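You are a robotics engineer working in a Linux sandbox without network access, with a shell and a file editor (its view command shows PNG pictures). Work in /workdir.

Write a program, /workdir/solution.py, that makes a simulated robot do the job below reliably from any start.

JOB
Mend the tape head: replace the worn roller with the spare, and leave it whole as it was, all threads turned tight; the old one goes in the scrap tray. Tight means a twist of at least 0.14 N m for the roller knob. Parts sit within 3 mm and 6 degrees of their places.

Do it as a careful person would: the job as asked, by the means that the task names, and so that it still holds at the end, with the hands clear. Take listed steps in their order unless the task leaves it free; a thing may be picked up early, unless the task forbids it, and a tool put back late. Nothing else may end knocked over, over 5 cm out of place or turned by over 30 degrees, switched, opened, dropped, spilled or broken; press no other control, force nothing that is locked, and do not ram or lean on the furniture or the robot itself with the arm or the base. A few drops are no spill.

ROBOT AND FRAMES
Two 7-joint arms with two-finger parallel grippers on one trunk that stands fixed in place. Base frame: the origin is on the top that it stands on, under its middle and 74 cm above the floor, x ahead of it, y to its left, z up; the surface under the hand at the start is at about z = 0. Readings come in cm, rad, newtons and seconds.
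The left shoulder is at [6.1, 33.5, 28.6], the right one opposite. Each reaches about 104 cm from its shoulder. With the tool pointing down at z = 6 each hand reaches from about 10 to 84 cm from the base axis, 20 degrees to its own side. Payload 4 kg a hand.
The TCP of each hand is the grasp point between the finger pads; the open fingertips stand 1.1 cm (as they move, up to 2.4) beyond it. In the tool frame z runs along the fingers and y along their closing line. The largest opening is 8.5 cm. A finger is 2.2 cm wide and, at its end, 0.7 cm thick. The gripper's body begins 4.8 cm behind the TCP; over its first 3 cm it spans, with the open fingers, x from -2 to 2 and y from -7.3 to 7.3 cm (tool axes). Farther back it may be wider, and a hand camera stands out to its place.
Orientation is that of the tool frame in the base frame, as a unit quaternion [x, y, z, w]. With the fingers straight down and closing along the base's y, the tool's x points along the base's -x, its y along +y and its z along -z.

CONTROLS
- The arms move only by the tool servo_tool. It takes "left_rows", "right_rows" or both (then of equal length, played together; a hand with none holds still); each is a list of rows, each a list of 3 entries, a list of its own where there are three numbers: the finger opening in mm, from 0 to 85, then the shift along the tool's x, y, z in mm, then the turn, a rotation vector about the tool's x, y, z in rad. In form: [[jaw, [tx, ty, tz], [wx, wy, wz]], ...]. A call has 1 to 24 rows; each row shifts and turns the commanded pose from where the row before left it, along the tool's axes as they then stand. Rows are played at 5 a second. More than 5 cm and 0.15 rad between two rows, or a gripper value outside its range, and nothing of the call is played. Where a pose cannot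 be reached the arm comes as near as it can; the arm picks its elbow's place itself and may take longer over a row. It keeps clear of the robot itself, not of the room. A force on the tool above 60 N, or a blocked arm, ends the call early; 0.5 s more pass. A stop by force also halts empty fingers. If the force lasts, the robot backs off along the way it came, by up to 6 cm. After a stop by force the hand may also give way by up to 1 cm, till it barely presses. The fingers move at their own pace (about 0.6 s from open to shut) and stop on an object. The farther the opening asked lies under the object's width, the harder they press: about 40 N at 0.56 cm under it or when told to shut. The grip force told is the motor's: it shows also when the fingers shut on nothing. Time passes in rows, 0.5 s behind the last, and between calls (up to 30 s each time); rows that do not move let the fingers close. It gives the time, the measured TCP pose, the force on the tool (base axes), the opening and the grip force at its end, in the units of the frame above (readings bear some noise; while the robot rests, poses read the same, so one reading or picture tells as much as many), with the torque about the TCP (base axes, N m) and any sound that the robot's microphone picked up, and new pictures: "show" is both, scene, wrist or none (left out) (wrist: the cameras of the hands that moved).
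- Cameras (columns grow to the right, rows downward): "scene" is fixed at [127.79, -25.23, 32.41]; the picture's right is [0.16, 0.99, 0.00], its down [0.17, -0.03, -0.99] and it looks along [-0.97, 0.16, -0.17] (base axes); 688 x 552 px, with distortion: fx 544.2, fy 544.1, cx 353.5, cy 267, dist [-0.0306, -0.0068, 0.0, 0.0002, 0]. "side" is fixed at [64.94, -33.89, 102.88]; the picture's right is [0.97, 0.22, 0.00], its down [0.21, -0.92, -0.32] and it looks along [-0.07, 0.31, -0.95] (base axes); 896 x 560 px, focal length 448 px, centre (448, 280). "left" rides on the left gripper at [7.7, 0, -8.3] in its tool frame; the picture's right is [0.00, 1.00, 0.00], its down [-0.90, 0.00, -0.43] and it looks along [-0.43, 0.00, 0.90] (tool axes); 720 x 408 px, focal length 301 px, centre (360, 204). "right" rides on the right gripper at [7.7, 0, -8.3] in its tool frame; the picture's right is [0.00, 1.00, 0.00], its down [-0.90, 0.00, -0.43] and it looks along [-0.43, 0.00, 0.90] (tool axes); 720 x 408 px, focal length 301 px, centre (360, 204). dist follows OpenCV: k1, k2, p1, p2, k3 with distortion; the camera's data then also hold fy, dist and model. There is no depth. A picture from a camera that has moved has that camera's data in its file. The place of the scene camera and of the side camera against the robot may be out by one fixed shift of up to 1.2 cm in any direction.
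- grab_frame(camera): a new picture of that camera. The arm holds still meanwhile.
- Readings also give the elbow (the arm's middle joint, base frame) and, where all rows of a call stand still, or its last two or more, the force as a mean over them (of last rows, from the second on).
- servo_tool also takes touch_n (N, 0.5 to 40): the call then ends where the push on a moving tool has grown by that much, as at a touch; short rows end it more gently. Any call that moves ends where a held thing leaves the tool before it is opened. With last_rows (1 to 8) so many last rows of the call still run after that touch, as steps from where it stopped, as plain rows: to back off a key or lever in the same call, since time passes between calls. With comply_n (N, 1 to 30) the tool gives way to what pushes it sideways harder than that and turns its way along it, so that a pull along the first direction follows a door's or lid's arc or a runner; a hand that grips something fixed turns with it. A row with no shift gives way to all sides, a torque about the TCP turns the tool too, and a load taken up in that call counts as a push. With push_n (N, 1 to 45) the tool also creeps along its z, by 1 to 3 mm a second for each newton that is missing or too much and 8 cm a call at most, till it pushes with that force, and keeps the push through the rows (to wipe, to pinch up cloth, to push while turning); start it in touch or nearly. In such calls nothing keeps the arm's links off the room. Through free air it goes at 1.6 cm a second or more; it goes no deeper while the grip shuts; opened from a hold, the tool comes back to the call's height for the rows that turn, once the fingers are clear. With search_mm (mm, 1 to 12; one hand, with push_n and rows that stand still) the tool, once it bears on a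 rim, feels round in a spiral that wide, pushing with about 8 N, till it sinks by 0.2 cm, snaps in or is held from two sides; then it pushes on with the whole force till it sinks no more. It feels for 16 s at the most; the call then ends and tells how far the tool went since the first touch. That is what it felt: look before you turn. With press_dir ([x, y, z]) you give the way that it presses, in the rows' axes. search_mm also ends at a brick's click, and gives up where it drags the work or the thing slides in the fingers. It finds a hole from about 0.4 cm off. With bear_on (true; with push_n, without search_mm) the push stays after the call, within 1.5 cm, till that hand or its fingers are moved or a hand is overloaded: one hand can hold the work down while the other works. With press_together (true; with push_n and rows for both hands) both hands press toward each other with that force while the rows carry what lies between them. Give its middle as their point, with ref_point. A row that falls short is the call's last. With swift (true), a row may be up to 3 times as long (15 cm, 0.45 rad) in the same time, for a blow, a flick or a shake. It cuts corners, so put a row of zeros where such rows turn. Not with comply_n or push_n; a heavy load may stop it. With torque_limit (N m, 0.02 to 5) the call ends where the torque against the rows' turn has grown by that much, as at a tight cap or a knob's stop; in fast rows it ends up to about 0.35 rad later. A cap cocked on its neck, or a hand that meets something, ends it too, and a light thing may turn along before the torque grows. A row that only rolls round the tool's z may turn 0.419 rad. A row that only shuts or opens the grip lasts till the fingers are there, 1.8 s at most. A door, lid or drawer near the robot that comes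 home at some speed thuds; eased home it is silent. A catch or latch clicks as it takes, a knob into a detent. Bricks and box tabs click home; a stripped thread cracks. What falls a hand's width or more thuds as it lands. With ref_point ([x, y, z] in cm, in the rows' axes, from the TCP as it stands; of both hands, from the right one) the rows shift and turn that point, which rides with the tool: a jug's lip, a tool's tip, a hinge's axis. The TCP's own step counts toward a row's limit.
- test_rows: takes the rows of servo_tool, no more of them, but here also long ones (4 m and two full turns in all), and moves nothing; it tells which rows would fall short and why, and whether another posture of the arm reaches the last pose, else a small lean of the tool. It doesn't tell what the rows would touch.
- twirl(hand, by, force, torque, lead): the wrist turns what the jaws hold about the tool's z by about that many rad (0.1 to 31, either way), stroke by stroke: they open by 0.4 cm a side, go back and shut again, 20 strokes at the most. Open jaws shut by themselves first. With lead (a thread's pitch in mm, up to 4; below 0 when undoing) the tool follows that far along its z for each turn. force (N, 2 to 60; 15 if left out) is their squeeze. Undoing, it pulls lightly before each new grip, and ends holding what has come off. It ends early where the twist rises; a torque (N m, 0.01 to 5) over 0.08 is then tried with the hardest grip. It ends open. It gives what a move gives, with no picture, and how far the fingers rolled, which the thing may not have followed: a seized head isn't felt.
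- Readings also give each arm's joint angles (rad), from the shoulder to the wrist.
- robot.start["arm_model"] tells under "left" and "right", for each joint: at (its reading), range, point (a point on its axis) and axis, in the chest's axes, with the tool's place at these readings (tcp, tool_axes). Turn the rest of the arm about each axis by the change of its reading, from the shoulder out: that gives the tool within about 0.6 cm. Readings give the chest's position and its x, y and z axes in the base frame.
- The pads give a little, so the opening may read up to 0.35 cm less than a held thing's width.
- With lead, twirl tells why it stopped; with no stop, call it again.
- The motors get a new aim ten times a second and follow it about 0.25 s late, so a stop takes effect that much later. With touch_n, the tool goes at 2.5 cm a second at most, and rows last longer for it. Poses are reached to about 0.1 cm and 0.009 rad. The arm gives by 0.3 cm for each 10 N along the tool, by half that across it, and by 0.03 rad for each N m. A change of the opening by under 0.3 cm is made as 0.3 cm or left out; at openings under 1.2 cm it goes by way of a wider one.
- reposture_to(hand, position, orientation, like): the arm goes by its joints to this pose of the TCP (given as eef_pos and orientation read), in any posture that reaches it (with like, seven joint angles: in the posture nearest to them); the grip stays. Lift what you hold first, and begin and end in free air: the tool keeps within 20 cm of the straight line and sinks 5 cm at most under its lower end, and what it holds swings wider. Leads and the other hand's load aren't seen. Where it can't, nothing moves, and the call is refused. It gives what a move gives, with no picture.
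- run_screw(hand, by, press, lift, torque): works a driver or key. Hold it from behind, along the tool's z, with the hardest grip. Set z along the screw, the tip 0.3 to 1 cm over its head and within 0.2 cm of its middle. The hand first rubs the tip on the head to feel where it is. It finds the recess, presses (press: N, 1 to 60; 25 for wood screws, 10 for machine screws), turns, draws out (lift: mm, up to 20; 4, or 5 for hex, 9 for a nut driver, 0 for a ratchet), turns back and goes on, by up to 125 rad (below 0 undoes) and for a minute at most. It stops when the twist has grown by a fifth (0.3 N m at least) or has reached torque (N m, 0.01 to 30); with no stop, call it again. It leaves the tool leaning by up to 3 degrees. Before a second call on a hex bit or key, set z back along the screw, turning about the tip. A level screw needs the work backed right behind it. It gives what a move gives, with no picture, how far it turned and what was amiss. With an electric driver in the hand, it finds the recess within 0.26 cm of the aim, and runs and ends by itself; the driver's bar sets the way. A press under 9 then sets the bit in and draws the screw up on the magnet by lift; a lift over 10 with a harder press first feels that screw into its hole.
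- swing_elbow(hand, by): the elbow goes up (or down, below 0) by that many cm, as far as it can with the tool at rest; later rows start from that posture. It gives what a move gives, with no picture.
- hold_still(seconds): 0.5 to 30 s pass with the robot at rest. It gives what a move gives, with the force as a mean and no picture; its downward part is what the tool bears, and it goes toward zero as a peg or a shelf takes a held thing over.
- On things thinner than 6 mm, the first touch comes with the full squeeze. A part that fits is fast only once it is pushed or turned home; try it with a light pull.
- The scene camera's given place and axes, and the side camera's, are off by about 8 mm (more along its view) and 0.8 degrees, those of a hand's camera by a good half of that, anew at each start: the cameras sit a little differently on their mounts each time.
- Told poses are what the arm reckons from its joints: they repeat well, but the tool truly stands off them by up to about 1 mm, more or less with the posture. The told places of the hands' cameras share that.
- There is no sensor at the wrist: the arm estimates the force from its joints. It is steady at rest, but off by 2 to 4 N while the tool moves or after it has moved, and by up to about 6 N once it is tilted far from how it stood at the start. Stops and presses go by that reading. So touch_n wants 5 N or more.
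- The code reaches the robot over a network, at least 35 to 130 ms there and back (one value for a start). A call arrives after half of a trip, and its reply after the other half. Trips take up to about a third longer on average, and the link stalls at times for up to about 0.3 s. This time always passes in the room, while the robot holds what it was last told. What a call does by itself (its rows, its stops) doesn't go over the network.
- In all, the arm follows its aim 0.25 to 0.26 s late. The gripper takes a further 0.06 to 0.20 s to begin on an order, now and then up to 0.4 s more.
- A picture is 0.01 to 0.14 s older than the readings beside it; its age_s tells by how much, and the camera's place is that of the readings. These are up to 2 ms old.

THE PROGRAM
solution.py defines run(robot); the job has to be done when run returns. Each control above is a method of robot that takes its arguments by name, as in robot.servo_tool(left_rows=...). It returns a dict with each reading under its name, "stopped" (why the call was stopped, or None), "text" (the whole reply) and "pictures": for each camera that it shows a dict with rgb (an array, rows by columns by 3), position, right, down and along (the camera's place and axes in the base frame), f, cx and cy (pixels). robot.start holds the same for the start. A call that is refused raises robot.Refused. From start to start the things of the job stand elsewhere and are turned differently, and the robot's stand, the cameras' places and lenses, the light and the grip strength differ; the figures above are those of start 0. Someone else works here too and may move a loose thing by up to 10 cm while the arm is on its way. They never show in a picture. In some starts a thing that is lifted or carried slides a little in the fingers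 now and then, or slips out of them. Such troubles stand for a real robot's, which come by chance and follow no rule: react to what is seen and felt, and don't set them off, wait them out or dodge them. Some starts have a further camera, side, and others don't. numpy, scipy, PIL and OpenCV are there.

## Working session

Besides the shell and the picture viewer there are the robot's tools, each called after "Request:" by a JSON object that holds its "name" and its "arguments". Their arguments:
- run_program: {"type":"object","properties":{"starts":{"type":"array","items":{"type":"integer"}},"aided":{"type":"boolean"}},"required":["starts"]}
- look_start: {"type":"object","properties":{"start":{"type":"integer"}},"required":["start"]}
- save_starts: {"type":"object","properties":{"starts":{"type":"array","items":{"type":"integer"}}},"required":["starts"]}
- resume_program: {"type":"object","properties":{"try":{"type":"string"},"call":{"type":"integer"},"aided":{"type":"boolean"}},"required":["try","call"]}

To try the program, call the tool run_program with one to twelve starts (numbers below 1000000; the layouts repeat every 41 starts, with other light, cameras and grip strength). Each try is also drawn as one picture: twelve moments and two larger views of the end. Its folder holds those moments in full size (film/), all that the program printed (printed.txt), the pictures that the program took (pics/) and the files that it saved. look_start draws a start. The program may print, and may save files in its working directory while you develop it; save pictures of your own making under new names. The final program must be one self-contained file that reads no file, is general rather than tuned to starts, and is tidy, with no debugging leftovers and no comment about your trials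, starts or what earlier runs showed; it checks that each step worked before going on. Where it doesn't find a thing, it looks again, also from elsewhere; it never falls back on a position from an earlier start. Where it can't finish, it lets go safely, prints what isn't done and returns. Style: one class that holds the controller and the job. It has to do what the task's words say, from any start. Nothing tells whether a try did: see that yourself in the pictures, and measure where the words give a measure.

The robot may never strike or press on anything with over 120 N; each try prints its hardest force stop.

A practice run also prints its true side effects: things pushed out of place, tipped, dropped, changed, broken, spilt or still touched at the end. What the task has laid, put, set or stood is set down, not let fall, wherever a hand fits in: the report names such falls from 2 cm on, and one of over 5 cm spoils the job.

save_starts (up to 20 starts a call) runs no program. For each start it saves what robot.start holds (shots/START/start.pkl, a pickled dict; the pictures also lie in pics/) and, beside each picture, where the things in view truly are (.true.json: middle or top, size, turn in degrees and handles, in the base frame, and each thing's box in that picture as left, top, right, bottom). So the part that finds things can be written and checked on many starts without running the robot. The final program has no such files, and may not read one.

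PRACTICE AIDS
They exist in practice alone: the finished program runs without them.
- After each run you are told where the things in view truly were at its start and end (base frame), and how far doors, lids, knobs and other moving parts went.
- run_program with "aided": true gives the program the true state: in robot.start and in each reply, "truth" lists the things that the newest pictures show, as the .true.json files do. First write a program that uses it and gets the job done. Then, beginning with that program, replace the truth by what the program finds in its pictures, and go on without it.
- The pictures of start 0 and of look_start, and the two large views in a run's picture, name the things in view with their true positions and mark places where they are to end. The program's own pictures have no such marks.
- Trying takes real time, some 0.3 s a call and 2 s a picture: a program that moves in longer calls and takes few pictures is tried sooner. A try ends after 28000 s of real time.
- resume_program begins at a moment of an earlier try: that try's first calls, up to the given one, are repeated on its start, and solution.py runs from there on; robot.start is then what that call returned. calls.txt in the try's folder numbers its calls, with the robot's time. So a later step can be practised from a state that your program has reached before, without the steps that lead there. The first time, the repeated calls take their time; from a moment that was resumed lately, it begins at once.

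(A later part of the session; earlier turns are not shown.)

```bash
cd /workdir && ls && ls dev runs && cat dev/base.py && cat dev/kin.py
```

```text
dev
mont.py
pics
pm.py
runs
shots
solution.py
start0
tab.py
v
dev:
base.py
e1.py
e2.py
e3.py
e4.py
e5.py
e6.py
e7.py
e8.py
kin.py

runs:
004_start0
005_start0
006_start0
007_start0
008_start1
009_start1
009_start2
009_start4
010_start1
010_start2
010_start4
010_start5
011_start12
011_start19
011_start33
012_start0
012_start1
012_start2
012_start21
012_start27
012_start37
012_start38
012_start4
012_start41
012_start45
import numpy as np, cv2, pickle, json
from scipy.spatial.transform import Rotation as Rot

def down(yaw, tilt=0.0):
    R0 = np.diag([-1.0, 1.0, -1.0])
    return Rot.from_euler('z', yaw).as_matrix() @ Rot.from_euler('y', -tilt).as_matrix() @ R0

class B:
    def __init__(s, robot):
        s.r = robot; s.last = robot.start; s.n = 0
        if 'left_eef_pos' not in s.last: s.last = robot.hold_still(seconds=0.5)
        s.jaw = {h: min(85.0, s.last[h+'_finger_gap']*10) for h in ('left', 'right')}
        s.cmd = {h: s.pose(h) for h in ('left', 'right')}
    def pose(s, h):
        return np.array(s.last[h+'_eef_pos']), Rot.from_quat(s.last[h+'_orientation']).as_matrix()
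    def call(s, name, **kw):
        out = getattr(s.r, name)(**kw); s.n += 1
        if 'left_eef_pos' in out: s.last = out
        return out
    def sync(s, h): s.cmd[h] = s.pose(h)
    def rows(s, h, p, R, step=4.0, rstep=0.13):
        p0, R0 = s.cmd[h]
        p = np.array(p, float)
        w = Rot.from_matrix(R0.T @ R).as_rotvec()
        n = max(1, int(np.ceil(max(np.linalg.norm(p-p0)/step, np.linalg.norm(w)/rstep))))
        return [[float(s.jaw[h]), ((R0 @ Rot.from_rotvec(w*i/n).as_matrix()).T @ (p-p0)/n*10).tolist(), (w/n).tolist()] for i in range(n)]
    def move(s, h, p, R=None, step=4.0, jaw=None, v=True, **kw):
        if R is None: R = s.cmd[h][1]
        if jaw is not None: s.jaw[h] = jaw
        rows = s.rows(h, p, R, step)
        s.cmd[h] = (np.array(p, float), R)
        for i in range(0, len(rows), 24):
            out = s.call('servo_tool', **{h+'_rows': rows[i:i+24]}, **kw)
            if out['stopped']: s.sync(h); break
        if v: s.show(h, 'mv', p, R)
        return out
    def show(s, h, tag, p=None, R=None):
        o = s.last; q, Q = s.pose(h)
        e = '' if p is None else f"e{np.round(q-p,2).tolist()}{np.round(Rot.from_matrix(Q@R.T).as_rotvec(),3).tolist()}"
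        print(f"{s.n} {tag} t{o['t']} {q.tolist()} {e} F{o[h+'_wrist_force']} Tz{o[h+'_torque'][2]} g{o[h+'_finger_gap']}/{o[h+'_finger_force']} q7 {o[h+'_joint angles'][6]} {(o['stopped'] or '')[:70]}".replace(', ', ','))
    def extra(s, out):
        print('   TEXT:', ' | '.join(l for l in out['text'].split('\n') if not l.startswith(('left_', 'right_', 'chest', 't:'))))
    def grip(s, h, jaw):
        s.jaw[h] = jaw
        out = s.call('servo_tool', **{h+'_rows': [[float(jaw), [0,0,0], [0,0,0]]]*2})
        s.show(h, f'grip{jaw}'); return out
    def kn(s, h, tag, names=('roller knob', 'worn roller', 'spare')):
        o = s.r.grab_frame(camera=h)
        pickle.dump({'pic': o['pictures'][h], 'pose': s.pose(h if h in ('left', 'right') else 'right'), 'truth': o.get('truth')}, open(tag+'.pkl', 'wb'))
        print('   ', tag, [(t['name'][:9], t['centre'], t['yaw'], t['tilt']) for t in o.get('truth', []) if t['name'] in names and 'centre' in t and abs(t['centre'][0]-58.5) > .2])
import numpy as np
from scipy.spatial.transform import Rotation as Rot
def down(yaw, tilt=0.0):
    return Rot.from_euler('z', yaw).as_matrix() @ Rot.from_euler('y', -tilt).as_matrix() @ np.diag([-1.0, 1.0, -1.0])
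def rod(a, t):
    K = np.array([[0,-a[2],a[1]],[a[2],0,-a[0]],[-a[1],a[0],0]])
    return np.eye(3)+np.sin(t)*K+(1-np.cos(t))*K@K
class Kin:
    def __init__(s, start, h):
        m = start['arm_model'][h]; c = np.array(start['chest position'])
        s.at = np.array(m['at']); s.rng = np.array(m['range']); s.pt = np.array(m['point'])+c
        s.ax = np.array(m['axis']); s.ax /= np.linalg.norm(s.ax, axis=1)[:, None]
        s.tcp = np.array(m['tcp'])+c; s.R0 = np.array(m['tool_axes']).T; s.side = 1 if h == 'left' else -1
    def fk(s, q):
        R = np.eye(3); t = np.zeros(3); P = []; A = []
        for i in range(7):
            P.append(R@s.pt[i]+t); A.append(R@s.ax[i])
            Ri = rod(s.ax[i], q[i]-s.at[i]); t = t+R@(s.pt[i]-Ri@s.pt[i]); R = R@Ri
        return R@s.tcp+t, R@s.R0, np.array(P), np.array(A)
    def swivel(s, q):
        _, _, P, _ = s.fk(q); n = P[5]-P[1]; n /= np.linalg.norm(n)
        l = np.cross([0,0,1.], n); l /= np.linalg.norm(l); u = np.cross(n, l); e = P[3]-P[1]
        return s.side*np.arctan2(e@l, e@u)
```

```bash
cd /workdir && cat dev/e8.py && cat tab.py && cat pm.py && python3 tab.py | head -70
```

```text
def run(robot):
    b = B(robot); h = 'right'
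    tr = {t['name']: np.array(t['centre']) for t in robot.start['truth'] if 'centre' in t}
    w = tr['worn roller']*[1, 1, 0]
    seed = int(abs(robot.start['left_eef_pos'][2])*100) % 1000; rng = np.random.default_rng(seed)
    def T(name, tag=None):
        o = robot.grab_frame(camera=h)
        if tag: pickle.dump({'pic': o['pictures'][h], 'pose': b.pose(h), 'truth': o['truth'], 'gap': b.last[h+'_finger_gap']}, open(tag+'.pkl', 'wb'))
        c = [t for t in o['truth'] if t['name'] == name and 'centre' in t and np.hypot(t['centre'][0]-tr['wiping roller'][0], t['centre'][1]-tr['wiping roller'][1]) > .5]
        if not c: return None, None
        return np.array(c[0]['centre']), c[0]['tilt']
    def rel(name, tag=None):
        c, t = T(name, tag)
        if c is None: print('  LOST', name, tag); return np.zeros(3)
        print('  in', name[:6], tag, np.round(c-b.pose(h)[0], 1).tolist(), t, 'g', b.last[h+'_finger_gap']); return c-b.pose(h)[0]
    def mv(p, R=None, **kw):
        o = b.move(h, p, R, v=False, **kw)
        if o['stopped'] and 'as much as was asked' not in o['stopped']: b.extra(o)
        return o
    def grip(j):
        b.jaw[h] = j; b.call('servo_tool', right_rows=[[float(j), [0,0,0], [0,0,0]]]*2)
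    def roll(a, n, **kw):
        o = b.call('servo_tool', right_rows=[[float(b.jaw[h]), [0,0,0], [0,0,a/n]]]*n, **kw); b.sync(h); return o
    def fine(p):
        mv(p); e = b.pose(h)[0]-p
        if np.linalg.norm(e[:2]) > .04: mv(p-e*[1,1,0]*.8)
    for a in ('left', 'right'): b.move(a, np.r_[b.cmd[a][0][:2], 40], v=False)
    b.move('left', [30, 55, 40], down(1.2), v=False)
    mv([45, -22, 40], down(-1.4)); mv([45, -22, 40], down(-2.8)); T('spare', 'sv0'); mv([45, -22, 40], down(-2.8, -.7)); T('spare', 'sv1')
    az = np.arctan2(w[1]+33, w[0]-6); y0 = az-np.pi
    for i, (dx, dy, z, t, tl) in enumerate([(0,0,20,0,0), (0,0,12.5,0,0), (0,0,12.5,1.7,0), (4,4,17,1.7,0), (-4,-4,17,-1.5,0), (0,0,12.5,-1.5,0), (0,0,13,0,-.4), (0,0,12.5,0,0)]):
        mv(w+[dx,dy,z], down(y0+t, tl)); T('roller knob', f'cal{i}')
    mv(w+[0,0,9.5], jaw=45, step=2)
    for by in (-15.0, -31.0):
        o = b.call('twirl', hand=h, by=by, lead=-1.0); b.sync(h); b.extra(o)
    b.jaw[h] = 0; mv(b.cmd[h][0]+[0,0,3], step=1); d = rel('roller knob', 'koff')
    mv(b.cmd[h][0], down(y0+1.0))
    for off, tilt in ((0.0, 0), (0.12, 0), (0.2, 0), (0.3, 0), (0, 0.06), (0, 0.12)):
        a = rng.uniform(0, 6.28); R = down(y0+1.0, tilt)
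        mv(w+[0,0,12.5], R); d = rel('roller knob')
        p = w-d*[1,1,0]+[off*np.cos(a), off*np.sin(a), 0]
        fine(p+[0,0,9.1-d[2]]); mv(b.cmd[h][0]-[0,0,1.5], step=.1, touch_n=5); c1 = T('roller knob'); z1 = b.pose(h)[0][2]
        roll(1.5, 8, push_n=4); c2 = T('roller knob'); z2 = b.pose(h)[0][2]
        o = mv(b.cmd[h][0]+[0,0,.6], step=.1, touch_n=8)
        print('KNOB off', off, 'tilt', tilt, 'touch', (c1[0]-w).round(1).tolist(), c1[1], 'turned', (c2[0]-w).round(1).tolist(), c2[1], 'dz', round(z2-z1, 2), 'held' if o['stopped'] else 'FREE', round(b.pose(h)[0][2]-z2, 2))
        if o['stopped']: roll(-2.0, 10)
        mv(b.cmd[h][0]+[0,0,2], step=.5)
    spot = w+[-3, -12, 0]
    if np.linalg.norm((spot-tr['spare'])[:2]) < 8: spot = w+[-10, -16, 0]
    mv(w+[0,0,13], down(y0)); mv(spot+[0,0,13]); d = rel('roller knob', 'kcar'); mv(spot+[0,0,2-d[2]]); mv(spot+[0,0,1], step=.2, touch_n=5); grip(50); mv(spot+[0,0,8]); T('roller knob', 'ktab')
    mv(spot+[0,0,13]); mv(w+[0,0,13], jaw=65); T('worn roller', 'w0'); mv(w+[0,0,5.3], step=2); grip(0); rel('worn roller', 'w1'); mv(w+[0,0,15], step=1); rel('worn roller', 'w2')
    mv(tr['scrap tray']*[1,1,0]+[0,0,15]); d = rel('worn roller', 'w3'); mv(tr['scrap tray']*[1,1,0]+[0,0,4-d[2]]); mv(b.cmd[h][0]-[0,0,2], step=.3, touch_n=6); grip(60); mv(b.cmd[h][0]+[0,0,12]); T('worn roller', 'w4')
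    mv(w+[0,0,15]); T('spare', 'ax0'); mv(w+[0,0,11]); T('spare', 'ax1'); mv(w+[0,0,15])
    mv(tr['spare']*[1,1,0]+[0,0,15], jaw=65); s, _ = T('spare', 's0'); print('spare moved', s-tr['spare']); mv(s*[1,1,0]+[0,0,15]); mv(s*[1,1,0]+[0,0,9]); T('spare', 's1'); mv(s*[1,1,0]+[0,0,3.5], step=2); grip(0); rel('spare', 's2')
    mv(s*[1,1,0]+[0,0,15]); rel('spare', 's3'); mv(w+[0,0,15]); d = rel('spare', 's4')
    for off in (0.1, 0.2, 0.3, 0.4):
        a = rng.uniform(0, 6.28); p = w-d*[1,1,0]+[off*np.cos(a), off*np.sin(a), 0]
        fine(p+[0,0,10.8-d[2]]); o = mv(b.cmd[h][0]-[0,0,3], step=.25, touch_n=6); c1 = T('spare')
        print('ROLL off', off, (c1[0]-w).round(1).tolist(), c1[1], 'blocked' if o['stopped'] else 'in', b.last[h+'_wrist_force'])
        if o['stopped'] and off == .4:
            o = roll(0, 4, push_n=8, search_mm=6); b.extra(o); c1 = T('spare'); print('   after search', (c1[0]-w).round(1).tolist(), c1[1])
        mv(np.r_[b.cmd[h][0][:2], 14], step=1); d = rel('spare')
import pickle, json, glob, sys
import numpy as np
for s in range(60):
    try: st=pickle.load(open(f'shots/{s}/start.pkl','rb'))
    except: continue
    th={}
    for f in glob.glob(f'shots/{s}/pics/*.true.json'):
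        for t in json.load(open(f))['things']:
            if 'centre' in t: th[(t['name'],tuple(t['centre']))]=t
    print(s, list(st['pictures']), 'L',st['left_eef_pos'],'R',st['right_eef_pos'], st['chest position'], st['pictures']['scene']['position'])
    print('    ', '; '.join(f"{k[0]} {list(k[1])} {t['size']} y{t['yaw']:.0f}" for k,t in sorted(th.items())))
import sys, cv2, numpy as np, pickle
def rd(f):
    if f.endswith('.pkl'):
        d=pickle.load(open(f,'rb')); d=d.get('pic',d); return d['rgb'][:,:,::-1].copy()
    return cv2.imread(f)
out,cols=sys.argv[1],int(sys.argv[2]); files=sys.argv[3:]
crop=None; sc=1
if files[0].startswith('crop='): crop=[int(a) for a in files[0][5:].split(',')]; files=files[1:]
if files[0].startswith('s='): sc=float(files[0][2:]); files=files[1:]
ims=[]
for f in files:
    im=rd(f)
    if crop: im=im[crop[1]:crop[3],crop[0]:crop[2]]
    im=cv2.resize(im,None,fx=sc,fy=sc,interpolation=cv2.INTER_CUBIC if sc>1 else cv2.INTER_AREA)
    cv2.putText(im,f.split('/')[-1][:-4],(3,14),0,0.5,(0,255,255),1); ims.append(im)
H=max(i.shape[0] for i in ims);W=max(i.shape[1] for i in ims)
ims=[np.pad(i,((0,H-i.shape[0]),(0,W-i.shape[1]),(0,0))) for i in ims]
while len(ims)%cols: ims.append(np.zeros_like(ims[0]))
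cv2.imwrite(out,np.vstack([np.hstack(ims[i:i+cols]) for i in range(0,len(ims),cols)]))
0 ['scene', 'right', 'left', 'side'] L [53.93, 6.84, 28.36] R [46.39, -28.34, 32.25] [-0.01, 0.0, 28.59] [127.79 -25.23  32.41]
     roller knob [41.5, -9.0, 7.8] [2.9, 2.9, 1.7] y0; roller knob [58.5, -9.0, 7.8] [2.9, 2.9, 1.7] y0; scrap tray [19.8, 1.0, 1.5] [15.0, 11.0, 3.0] y29; spare [59.8, -21.2, 2.5] [4.0, 4.0, 5.0] y30; tape head leaflet [53.6, 25.3, 13.3] [42.0, 19.3, 26.5] y11; wiping roller [58.5, -9.0, 4.3] [3.2, 3.2, 5.0] y0; worn roller [41.5, -9.0, 4.3] [4.0, 4.0, 5.0] y0
1 ['scene', 'right', 'left', 'side'] L [36.09, 10.58, 36.66] R [41.04, -20.82, 34.15] [0.01, 0.02, 28.58] [ 98.11 -75.37  51.07]
     roller knob [46.5, -9.0, 7.8] [2.9, 2.9, 1.7] y0; roller knob [63.5, -9.0, 7.8] [2.9, 2.9, 1.7] y0; scrap tray [25.5, 0.7, 1.5] [15.0, 11.0, 3.0] y29; spare [65.7, -19.8, 2.5] [4.0, 4.0, 5.0] y-148; tape head leaflet [60.4, 19.3, 13.3] [42.0, 19.3, 26.5] y-3; wiping roller [63.5, -9.0, 4.3] [3.2, 3.2, 5.0] y0; worn roller [46.5, -9.0, 4.3] [4.0, 4.0, 5.0] y0
2 ['scene', 'right', 'left', 'side'] L [44.47, 11.51, 29.15] R [37.15, -27.07, 35.93] [-0.0, 0.01, 28.59] [129.07 -34.7   40.63]
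     roller knob [46.5, -14.0, 7.8] [2.9, 2.9, 1.7] y0; roller knob [63.5, -14.0, 7.8] [2.9, 2.9, 1.7] y0; scrap tray [22.2, -14.7, 1.5] [15.0, 11.0, 3.0] y-21; spare [73.3, -12.4, 2.5] [4.0, 4.0, 5.0] y-69; tape head leaflet [63.8, 21.8, 13.3] [42.0, 19.3, 26.5] y6; wiping roller [63.5, -14.0, 4.3] [3.2, 3.2, 5.0] y0; worn roller [46.5, -14.0, 4.3] [4.0, 4.0, 5.0] y0
3 ['scene', 'right', 'left', 'side'] L [53.77, 7.85, 29.49] R [45.79, -35.14, 28.68] [0.02, 0.02, 28.59] [117.32 -68.14  43.49]
     roller knob [56.5, -14.0, 7.8] [2.9, 2.9, 1.7] y0; roller knob [73.5, -14.0, 7.8] [2.9, 2.9, 1.7] y0; scrap tray [39.8, -4.2, 1.5] [15.0, 11.0, 3.0] y-17; spare [64.3, -16.1, 2.5] [4.0, 4.0, 5.0] y7; tape head leaflet [69.2, 22.7, 13.3] [42.0, 19.3, 26.5] y4; wiping roller [73.5, -14.0, 4.3] [3.2, 3.2, 5.0] y0; worn roller [56.5, -14.0, 4.3] [4.0, 4.0, 5.0] y0
4 ['scene', 'right', 'left', 'side'] L [45.22, 8.23, 29.8] R [36.26, -28.29, 37.29] [0.01, 0.0, 28.59] [ 91.75 -80.35  38.03]
     roller knob [46.5, -14.0, 7.8] [2.9, 2.9, 1.7] y0; roller knob [63.5, -14.0, 7.8] [2.9, 2.9, 1.7] y0; scrap tray [27.6, -7.6, 1.5] [15.0, 11.0, 3.0] y9; spare [56.6, -23.1, 2.5] [4.0, 4.0, 5.0] y19; tape head leaflet [56.3, 14.9, 13.3] [42.0, 19.3, 26.5] y-11; wiping roller [63.5, -14.0, 4.3] [3.2, 3.2, 5.0] y0; worn roller [46.5, -14.0, 4.3] [4.0, 4.0, 5.0] y0
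5 ['scene', 'right', 'left', 'side'] L [53.74, 7.98, 31.94] R [37.22, -27.0, 36.11] [0.0, 0.01, 28.59] [139.86 -19.8   44.95]
     roller knob [46.5, -14.0, 7.8] [2.9, 2.9, 1.7] y0; roller knob [63.5, -14.0, 7.8] [2.9, 2.9, 1.7] y0; scrap tray [28.2, -7.4, 1.5] [15.0, 11.0, 3.0] y-22; spare [88.7, -10.3, 2.5] [4.0, 4.0, 5.0] y98; tape head leaflet [54.6, 18.5, 13.3] [42.0, 19.3, 26.5] y15; wiping roller [63.5, -14.0, 4.3] [3.2, 3.2, 5.0] y0; worn roller [46.5, -14.0, 4.3] [4.0, 4.0, 5.0] y0
6 ['scene', 'right', 'left', 'side'] L [53.51, 9.54, 27.57] R [45.62, -29.53, 33.73] [-0.0, -0.01, 28.57] [150.59 -64.63  53.64]
     roller knob [46.5, -14.0, 7.8] [2.9, 2.9, 1.7] y0; roller knob [63.5, -14.0, 7.8] [2.9, 2.9, 1.7] y0; scrap tray [33.3, -16.2, 1.5] [15.0, 11.0, 3.0] y-1; spare [70.2, -2.1, 2.5] [4.0, 4.0, 5.0] y-71; tape head leaflet [59.2, 20.4, 13.3] [42.0, 19.3, 26.5] y5; wiping roller [63.5, -14.0, 4.3] [3.2, 3.2, 5.0] y0; worn roller [46.5, -14.0, 4.3] [4.0, 4.0, 5.0] y0
7 ['scene', 'right', 'left', 'side'] L [44.0, 31.96, 31.7] R [45.05, -9.15, 28.59] [0.01, -0.01, 28.6] [101.86  75.9   41.97]
     roller knob [41.5, 9.0, 7.8] [2.9, 2.9, 1.7] y180; roller knob [58.5, 9.0, 7.8] [2.9, 2.9, 1.7] y180; spare [23.3, 12.8, 2.5] [4.0, 4.0, 5.0] y123; tape head leaflet [62.7, -20.9, 13.3] [42.0, 19.3, 26.5] y-167; wiping roller [41.5, 9.0, 4.3] [3.2, 3.2, 5.0] y180; worn roller [58.5, 9.0, 4.3] [4.0, 4.0, 5.0] y180
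8 ['scene', 'right', 'left', 'side'] L [36.89, 7.43, 33.16] R [46.97, -27.41, 34.85] [-0.01, -0.0, 28.58] [103.44 -98.66  61.45]
     roller knob [51.5, -9.0, 7.8] [2.9, 2.9, 1.7] y0; roller knob [68.5, -9.0, 7.8] [2.9, 2.9, 1.7] y0; scrap tray [26.4, -1.6, 1.5] [15.0, 11.0, 3.0] y-8; spare [76.0, -6.5, 2.5] [4.0, 4.0, 5.0] y-90; tape head leaflet [57.1, 21.2, 13.3] [42.0, 19.3, 26.5] y-14; wiping roller [68.5, -9.0, 4.3] [3.2, 3.2, 5.0] y0; worn roller [51.5, -9.0, 4.3] [4.0, 4.0, 5.0] y0
9 ['scene', 'right', 'left', 'side'] L [45.48, 29.82, 36.18] R [42.95, -16.4, 30.64] [0.02, 0.01, 28.59] [119.57  43.43  42.41]
     roller knob [41.5, 9.0, 7.8] [2.9, 2.9, 1.7] y180; roller knob [58.5, 9.0, 7.8] [2.9, 2.9, 1.7] y180; spare [23.9, 1.2, 2.5] [4.0, 4.0, 5.0] y-19; tape head leaflet [63.0, -22.9, 13.3] [42.0, 19.3, 26.5] y-178; wiping roller [41.5, 9.0, 4.3] [3.2, 3.2, 5.0] y-180; worn roller [58.5, 9.0, 4.3] [4.0, 4.0, 5.0] y180
10 ['scene', 'right', 'left', 'side'] L [45.56, 6.25, 37.93] R [41.92, -34.54, 28.98] [0.0, -0.0, 28.58] [114.95 -54.56  50.35]
     roller knob [51.5, -14.0, 7.8] [2.9, 2.9, 1.7] y0; roller knob [68.5, -14.0, 7.8] [2.9, 2.9, 1.7] y0; scrap tray [29.8, -15.9, 1.5] [15.0, 11.0, 3.0] y31; spare [79.8, -13.6, 2.5] [4.0, 4.0, 5.0] y-95; tape head leaflet [64.0, 14.4, 13.3] [42.0, 19.3, 26.5] y-4; wiping roller [68.5, -14.0, 4.3] [3.2, 3.2, 5.0] y0; worn roller [51.5, -14.0, 4.3] [4.0, 4.0, 5.0] y0
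11 ['scene', 'right', 'left', 'side'] L [41.49, 19.69, 33.11] R [44.9, -10.1, 29.14] [0.01, 0.01, 28.59] [152.13  70.42  46.07]
     roller knob [41.5, 9.0, 7.8] [2.9, 2.9, 1.7] y180; roller knob [58.5, 9.0, 7.8] [2.9, 2.9, 1.7] y180; spare [22.9, 10.3, 2.5] [4.0, 4.0, 5.0] y12; tape head leaflet [61.6, -22.2, 13.3] [42.0, 19.3, 26.5] y-177; wiping roller [41.5, 9.0, 4.3] [3.2, 3.2, 5.0] y180; worn roller [58.5, 9.0, 4.3] [4.0, 4.0, 5.0] y180
12 ['scene', 'right', 'left', 'side'] L [44.77, 10.47, 32.33] R [49.45, -22.51, 27.66] [-0.01, 0.02, 28.6] [-13.86 -21.75  47.82]
     roller knob [51.5, -9.0, 7.8] [2.9, 2.9, 1.7] y0; roller knob [68.5, -9.0, 7.8] [2.9, 2.9, 1.7] y0; scrap tray [36.6, -3.1, 1.5] [15.0, 11.0, 3.0] y-36; spare [96.6, -4.4, 2.5] [4.0, 4.0, 5.0] y-31; tape head leaflet [58.9, 24.6, 13.3] [42.0, 19.3, 26.5] y-15; wiping roller [68.5, -9.0, 4.3] [3.2, 3.2, 5.0] y0; worn roller [51.5, -9.0, 4.3] [4.0, 4.0, 5.0] y0
13 ['scene', 'right', 'left', 'side'] L [38.25, 25.6, 35.17] R [44.31, -12.05, 30.04] [-0.0, -0.01, 28.58] [11.94 62.48 37.63]
     roller knob [51.5, 9.0, 7.8] [2.9, 2.9, 1.7] y180; roller knob [68.5, 9.0, 7.8] [2.9, 2.9, 1.7] y180; spare [45.3, 8.9, 2.5] [4.0, 4.0, 5.0] y15; tape head leaflet [67.7, -27.2, 13.3] [42.0, 19.3, 26.5] y167; wiping roller [51.5, 9.0, 4.3] [3.2, 3.2, 5.0] y-180; worn roller [68.5, 9.0, 4.3] [4.0, 4.0, 5.0] y180
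14 ['scene', 'right', 'left', 'side'] L [36.33, 9.74, 37.53] R [46.29, -28.56, 32.81] [-0.0, 0.01, 28.58] [103.83 -56.59  40.93]
     roller knob [51.5, -9.0, 7.8] [2.9, 2.9, 1.7] y0; roller knob [68.5, -9.0, 7.8] [2.9, 2.9, 1.7] y0; scrap tray [26.5, -6.1, 1.5] [15.0, 11.0, 3.0] y24; spare [68.6, 6.1, 2.5] [4.0, 4.0, 5.0] y-130; tape head leaflet [59.4, 25.5, 13.3] [42.0, 19.3, 26.5] y-12; wiping roller [68.5, -9.0, 4.3] [3.2, 3.2, 5.0] y0; worn roller [51.5, -9.0, 4.3] [4.0, 4.0, 5.0] y0
15 ['scene', 'right', 'left', 'side'] L [45.18, 8.49, 32.86] R [46.53, -28.21, 29.59] [0.02, -0.0, 28.58] [148.94 -73.78  51.3 ]
     roller knob [51.5, -14.0, 7.8] [2.9, 2.9, 1.7] y0; roller knob [68.5, -14.0, 7.8] [2.9, 2.9, 1.7] y0; scrap tray [27.4, -5.6, 1.5] [15.0, 11.0, 3.0] y1; spare [71.8, -21.2, 2.5] [4.0, 4.0, 5.0] y63; tape head leaflet [61.9, 15.6, 13.3] [42.0, 19.3, 26.5] y2; wiping roller [68.5, -14.0, 4.3] [3.2, 3.2, 5.0] y0; worn roller [51.5, -14.0, 4.3] [4.0, 4.0, 5.0] y0
16 ['scene', 'right', 'left', 'side'] L [35.64, 12.06, 36.37] R [49.72, -22.12, 28.1] [-0.01, -0.01, 28.6] [131.26 -27.71  50.1 ]
     roller knob [51.5, -9.0, 7.8] [2.9, 2.9, 1.7] y0; roller knob [68.5, -9.0, 7.8] [2.9, 2.9, 1.7] y0; scrap tray [37.4, -7.8, 1.5] [15.0, 11.0, 3.0] y-17; spare [85.0, -1.7, 2.5] [4.0, 4.0, 5.0] y40; tape head leaflet [51.2, 18.8, 13.3] [42.0, 19.3, 26.5] y12; wiping roller [68.5, -9.0, 4.3] [3.2, 3.2, 5.0] y0; worn roller [51.5, -9.0, 4.3] [4.0, 4.0, 5.0] y0
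17 ['scene', 'right', 'left', 'side'] L [36.98, 7.11, 36.24] R [45.59, -29.57, 31.41] [0.0, -0.01, 28.59] [132.81 -48.76  49.37]
     roller knob [56.5, -9.0, 7.8] [2.9, 2.9, 1.7] y0; roller knob [73.5, -9.0, 7.8] [2.9, 2.9, 1.7] y0; scrap tray [39.4, -7.5, 1.5] [15.0, 11.0, 3.0] y33; spare [65.1, -15.7, 2.5] [4.0, 4.0, 5.0] y166; wiping roller [73.5, -9.0, 4.3] [3.2, 3.2, 5.0] y0; worn roller [56.5, -9.0, 4.3] [4.0, 4.0, 5.0] y0
18 ['scene', 'right', 'left', 'side'] L [44.0, 13.31, 33.91] R [50.28, -20.6, 26.93] [-0.01, 0.01, 28.6] [-21.88 -29.01  33.06]
     roller knob [51.5, -9.0, 7.8] [2.9, 2.9, 1.7] y0; roller knob [68.5, -9.0, 7.8] [2.9, 2.9, 1.7] y0; scrap tray [32.5, 8.0, 1.5] [15.0, 11.0, 3.0] y-11; spare [84.7, -8.0, 2.5] [4.0, 4.0, 5.0] y-19; tape head leaflet [71.1, 18.0, 13.3] [42.0, 19.3, 26.5] y-8; wiping roller [68.5, -9.0, 4.3] [3.2, 3.2, 5.0] y0; worn roller [51.5, -9.0, 4.3] [4.0, 4.0, 5.0] y0
19 ['scene', 'right', 'left', 'side'] L [38.64, 24.97, 34.83] R [45.24, -7.66, 36.4] [-0.01, 0.01, 28.57] [-51.89 -36.66  33.73]
     roller knob [21.0, -8.5, 7.8] [2.9, 2.9, 1.7] y-90; roller knob [21.0, 8.5, 7.8] [2.9, 2.9, 1.7] y-90; scrap tray [22.7, 26.4, 1.5] [15.0, 11.0, 3.0] y-92; spare [7.7, -11.0, 2.5] [4.0, 4.0, 5.0] y-47; tape head leaflet [50.6, -6.0, 13.3] [42.0, 19.3, 26.5] y-105; wiping roller [21.0, -8.5, 4.3] [3.2, 3.2, 5.0] y-90; worn roller [21.0, 8.5, 4.3] [4.0, 4.0, 5.0] y-90
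20 ['scene', 'right', 'left', 'side'] L [47.05, 27.13, 34.23] R [42.15, -18.4, 34.04] [-0.01, 0.02, 28.59] [128.42  19.73  40.89]
     roller knob [42.8, 1.8, 7.8] [2.9, 2.9, 1.7] y45; roller knob [54.8, 13.8, 7.8] [2.9, 2.9, 1.7] y45; scrap tray [38.1, -10.8, 1.5] [15.0, 11.0, 3.0] y58; spare [53.2, -0.1, 2.5] [4.0, 4.0, 5.0] y133; tape head leaflet [34.5, 32.2, 13.3] [42.0, 19.3, 26.5] y45; wiping roller [54.8, 13.8, 4.3] [3.2, 3.2, 5.0] y45; worn roller [42.8, 1.8, 4.3] [4.0, 4.0, 5.0] y45
21 ['scene', 'right', 'left', 'side'] L [53.66, 8.69, 27.68] R [47.0, -27.27, 29.14] [-0.0, -0.0, 28.58] [ 118.94 -102.03   68.91]
     roller knob [51.5, -9.0, 7.8] [2.9, 2.9, 1.7] y0; roller knob [68.5, -9.0, 7.8] [2.9, 2.9, 1.7] y0; scrap tray [27.3, 5.1, 1.5] [15.0, 11.0, 3.0] y-3; spare [66.7, -25.7, 2.5] [4.0, 4.0, 5.0] y52; tape head leaflet [67.0, 26.8, 13.3] [42.0, 19.3, 26.5] y-13; wiping roller [68.5, -9.0, 4.3] [3.2, 3.2, 5.0] y0; worn roller [51.5, -9.0, 4.3] [4.0, 4.0, 5.0] y0
22 ['scene', 'right', 'left', 'side'] L [44.47, 11.74, 27.2] R [46.33, -28.29, 27.98] [-0.0, 0.01, 28.58] [ 86.02 -75.13  48.56]
     roller knob [56.5, -9.0, 7.8] [2.9, 2.9, 1.7] y0; roller knob [73.5, -9.0, 7.8] [2.9, 2.9, 1.7] y0; scrap tray [34.6, -11.6, 1.5] [15.0, 11.0, 3.0] y39; spare [63.6, -14.3, 2.5] [4.0, 4.0, 5.0] y-116; tape head leaflet [56.7, 23.9, 13.3] [42.0, 19.3, 26.5] y-17; wiping roller [73.5, -9.0, 4.3] [3.2, 3.2, 5.0] y0; worn roller [56.5, -9.0, 4.3] [4.0, 4.0, 5.0] y0
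23 ['scene', 'right', 'left', 'side'] L [42.73, 17.01, 31.22] R [47.17, -27.12, 30.48] [0.01, 0.01, 28.57] [117.88 -52.84  47.92]
     roller knob [46.5, -9.0, 7.8] [2.9, 2.9, 1.7] y0; roller knob [63.5, -9.0, 7.8] [2.9, 2.9, 1.7] y0; scrap tray [22.1, 6.4, 1.5] [15.0, 11.0, 3.0] y31; spare [84.8, -9.5, 2.5] [4.0, 4.0, 5.0] y48; tape head leaflet [62.5, 24.6, 13.3] [42.0, 19.3, 26.5] y-2; wiping roller [63.5, -9.0, 4.3] [3.2, 3.2, 5.0] y0; worn roller [46.5, -9.0, 4.3] [4.0, 4.0, 5.0] y0
24 ['scene', 'right', 'left', 'side'] L [48.86, 23.89, 28.44] R [44.34, -12.29, 31.18] [-0.01, 0.02, 28.58] [ 5.45 54.48 33.54]
     roller knob [51.5, 9.0, 7.8] [2.9, 2.9, 1.7] y180; roller knob [68.5, 9.0, 7.8] [2.9, 2.9, 1.7] y180; spare [45.4, 10.0, 2.5] [4.0, 4.0, 5.0] y-85; tape head leaflet [72.6, -22.8, 13.3] [42.0, 19.3, 26.5] y-175; wiping roller [51.5, 9.0, 4.3] [3.2, 3.2, 5.0] y180; worn roller [68.5, 9.0, 4.3] [4.0, 4.0, 5.0] y180
25 ['scene', 'right', 'left', 'side'] L [49.08, 37.12, 32.94] R [45.22, -8.11, 35.98] [-0.01, -0.01, 28.55] [132.67  26.45  46.71]
     roller knob [41.5, 9.0, 7.8] [2.9, 2.9, 1.7] y180; roller knob [58.5, 9.0, 7.8] [2.9, 2.9, 1.7] y180; spare [56.5, 18.5, 2.5] [4.0, 4.0, 5.0] y127; tape head leaflet [58.0, -23.3, 13.3] [42.0, 19.3, 26.5] y172; wiping roller [41.5, 9.0, 4.3] [3.2, 3.2, 5.0] y180; worn roller [58.5, 9.0, 4.3] [4.0, 4.0, 5.0] y180
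26 ['scene', 'right', 'left', 'side'] L [54.16, 4.41, 32.65] R [43.4, -32.82, 28.8] [0.01, 0.0, 28.57] [185.94 -77.81  85.52]
     roller knob [46.5, -14.0, 7.8] [2.9, 2.9, 1.7] y0; roller knob [63.5, -14.0, 7.8] [2.9, 2.9, 1.7] y0; scrap tray [23.6, -17.5, 1.5] [15.0, 11.0, 3.0] y-27; spare [74.4, -17.0, 2.5] [4.0, 4.0, 5.0] y-80; tape head leaflet [68.0, 17.8, 13.3] [42.0, 19.3, 26.5] y7; wiping roller [63.5, -14.0, 4.3] [3.2, 3.2, 5.0] y0; worn roller [46.5, -14.0, 4.3] [4.0, 4.0, 5.0] y0
27 ['scene', 'right', 'left', 'side'] L [53.7, 8.32, 33.43] R [36.48, -28.05, 35.5] [0.02, -0.01, 28.57] [ 96.09 -71.17  36.79]
     roller knob [51.5, -9.0, 7.8] [2.9, 2.9, 1.7] y0; roller knob [68.5, -9.0, 7.8] [2.9, 2.9, 1.7] y0; scrap tray [33.6, -10.8, 1.5] [15.0, 11.0, 3.0] y-14; spare [62.4, -13.5, 2.5] [4.0, 4.0, 5.0] y137; tape head leaflet [64.2, 19.7, 13.3] [42.0, 19.3, 26.5] y-18; wiping roller [68.5, -9.0, 4.3] [3.2, 3.2, 5.0] y0; worn roller [51.5, -9.0, 4.3] [4.0, 4.0, 5.0] y0
28 ['scene', 'right', 'left', 'side'] L [43.55, 14.86, 28.13] R [46.6, -27.91, 34.29] [0.0, -0.0, 28.57] [161.28 -33.02  64.42]
     roller knob [51.5, -9.0, 7.8] [2.9, 2.9, 1.7] y0; roller knob [68.5, -9.0, 7.8] [2.9, 2.9, 1.7] y0; scrap tray [38.2, -7.7, 1.5] [15.0, 11.0, 3.0] y22; spare [80.8, -5.4, 2.5] [4.0, 4.0, 5.0] y99; tape head leaflet [60.9, 24.5, 13.3] [42.0, 19.3, 26.5] y16; wiping roller [68.5, -9.0, 4.3] [3.2, 3.2, 5.0] y0; worn roller [51.5, -9.0, 4.3] [4.0, 4.0, 5.0] y0
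29 ['scene', 'right', 'left', 'side'] L [42.97, 16.31, 31.84] R [47.91, -25.64, 27.91] [-0.03, 0.01, 28.57] [156.66 -68.08  41.76]
     roller knob [51.5, -9.0, 7.8] [2.9, 2.9, 1.7] y0; roller knob [68.5, -9.0, 7.8] [2.9, 2.9, 1.7] y0; scrap tray [26.1, 0.1, 1.5] [15.0, 11.0, 3.0] y22; spare [74.1, -14.8, 2.5] [4.0, 4.0, 5.0] y-4; tape head leaflet [68.4, 24.7, 13.3] [42.0, 19.3, 26.5] y-1; wiping roller [68.5, -9.0, 4.3] [3.2, 3.2, 5.0] y0; worn roller [51.5, -9.0, 4.3] [4.0, 4.0, 5.0] y0
30 ['scene', 'right', 'left', 'side'] L [43.31, 15.24, 29.78] R [42.82, -16.71, 33.3] [0.0, -0.01, 28.6] [121.43 -35.97  43.85]
     roller knob [51.5, -9.0, 7.8] [2.9, 2.9, 1.7] y0; roller knob [68.5, -9.0, 7.8] [2.9, 2.9, 1.7] y0; scrap tray [27.4, 2.3, 1.5] [15.0, 11.0, 3.0] y35; spare [73.9, 6.0, 2.5] [4.0, 4.0, 5.0] y30; tape head leaflet [63.9, 28.4, 13.3] [42.0, 19.3, 26.5] y-9; wiping roller [68.5, -9.0, 4.3] [3.2, 3.2, 5.0] y0; worn roller [51.5, -9.0, 4.3] [4.0, 4.0, 5.0] y0
31 ['scene', 'right', 'left', 'side'] L [43.11, 15.92, 28.91] R [41.65, -19.54, 32.81] [0.01, 0.01, 28.58] [117.81 -53.05  41.44]
     roller knob [51.5, -9.0, 7.8] [2.9, 2.9, 1.7] y0; roller knob [68.5, -9.0, 7.8] [2.9, 2.9, 1.7] y0; scrap tray [31.5, -3.1, 1.5] [15.0, 11.0, 3.0] y3; spare [78.7, -8.3, 2.5] [4.0, 4.0, 5.0] y115; tape head leaflet [53.8, 19.8, 13.3] [42.0, 19.3, 26.5] y9; wiping roller [68.5, -9.0, 4.3] [3.2, 3.2, 5.0] y0; worn roller [51.5, -9.0, 4.3] [4.0, 4.0, 5.0] y0
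32 ['scene', 'right', 'left', 'side'] L [45.15, 8.69, 28.62] R [38.01, -25.84, 35.37] [0.01, -0.0, 28.58] [108.3  -63.84  30.99]
     roller knob [46.5, -9.0, 7.8] [2.9, 2.9, 1.7] y0; roller knob [63.5, -9.0, 7.8] [2.9, 2.9, 1.7] y0; scrap tray [33.5, -11.2, 1.5] [15.0, 11.0, 3.0] y33; spare [76.2, -5.8, 2.5] [4.0, 4.0, 5.0] y72; tape head leaflet [64.8, 20.8, 13.3] [42.0, 19.3, 26.5] y-15; wiping roller [63.5, -9.0, 4.3] [3.2, 3.2, 5.0] y0; worn roller [46.5, -9.0, 4.3] [4.0, 4.0, 5.0] y0
33 ['scene', 'right', 'left', 'side'] L [49.5, 35.24, 36.9] R [44.92, -9.64, 28.5] [-0.0, 0.0, 28.6] [14.55 94.29 36.2 ]
     roller knob [21.0, -8.5, 7.8] [2.9, 2.9, 1.7] y-90; roller knob [21.0, 8.5, 7.8] [2.9, 2.9, 1.7] y-90; scrap tray [27.5, 31.5, 1.5] [15.0, 11.0, 3.0] y-104; spare [9.1, -22.3, 2.5] [4.0, 4.0, 5.0] y-91; tape head leaflet [56.2, 11.1, 13.3] [42.0, 19.3, 26.5] y-106; wiping roller [21.0, -8.5, 4.3] [3.2, 3.2, 5.0] y-90; worn roller [21.0, 8.5, 4.3] [4.0, 4.0, 5.0] y-90
34 ['scene', 'right', 'left', 'side'] L [36.2, 10.3, 35.49] R [46.43, -28.27, 35.94] [0.01, -0.01, 28.57] [132.09 -34.17  40.14]
     roller knob [51.5, -9.0, 7.8] [2.9, 2.9, 1.7] y0; roller knob [68.5, -9.0, 7.8] [2.9, 2.9, 1.7] y0; scrap tray [36.6, -6.2, 1.5] [15.0, 11.0, 3.0] y33; spare [86.4, -3.5, 2.5] [4.0, 4.0, 5.0] y115; tape head leaflet [60.5, 28.6, 13.3] [42.0, 19.3, 26.5] y8; wiping roller [68.5, -9.0, 4.3] [3.2, 3.2, 5.0] y0; worn roller [51.5, -9.0, 4.3] [4.0, 4.0, 5.0] y0
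```

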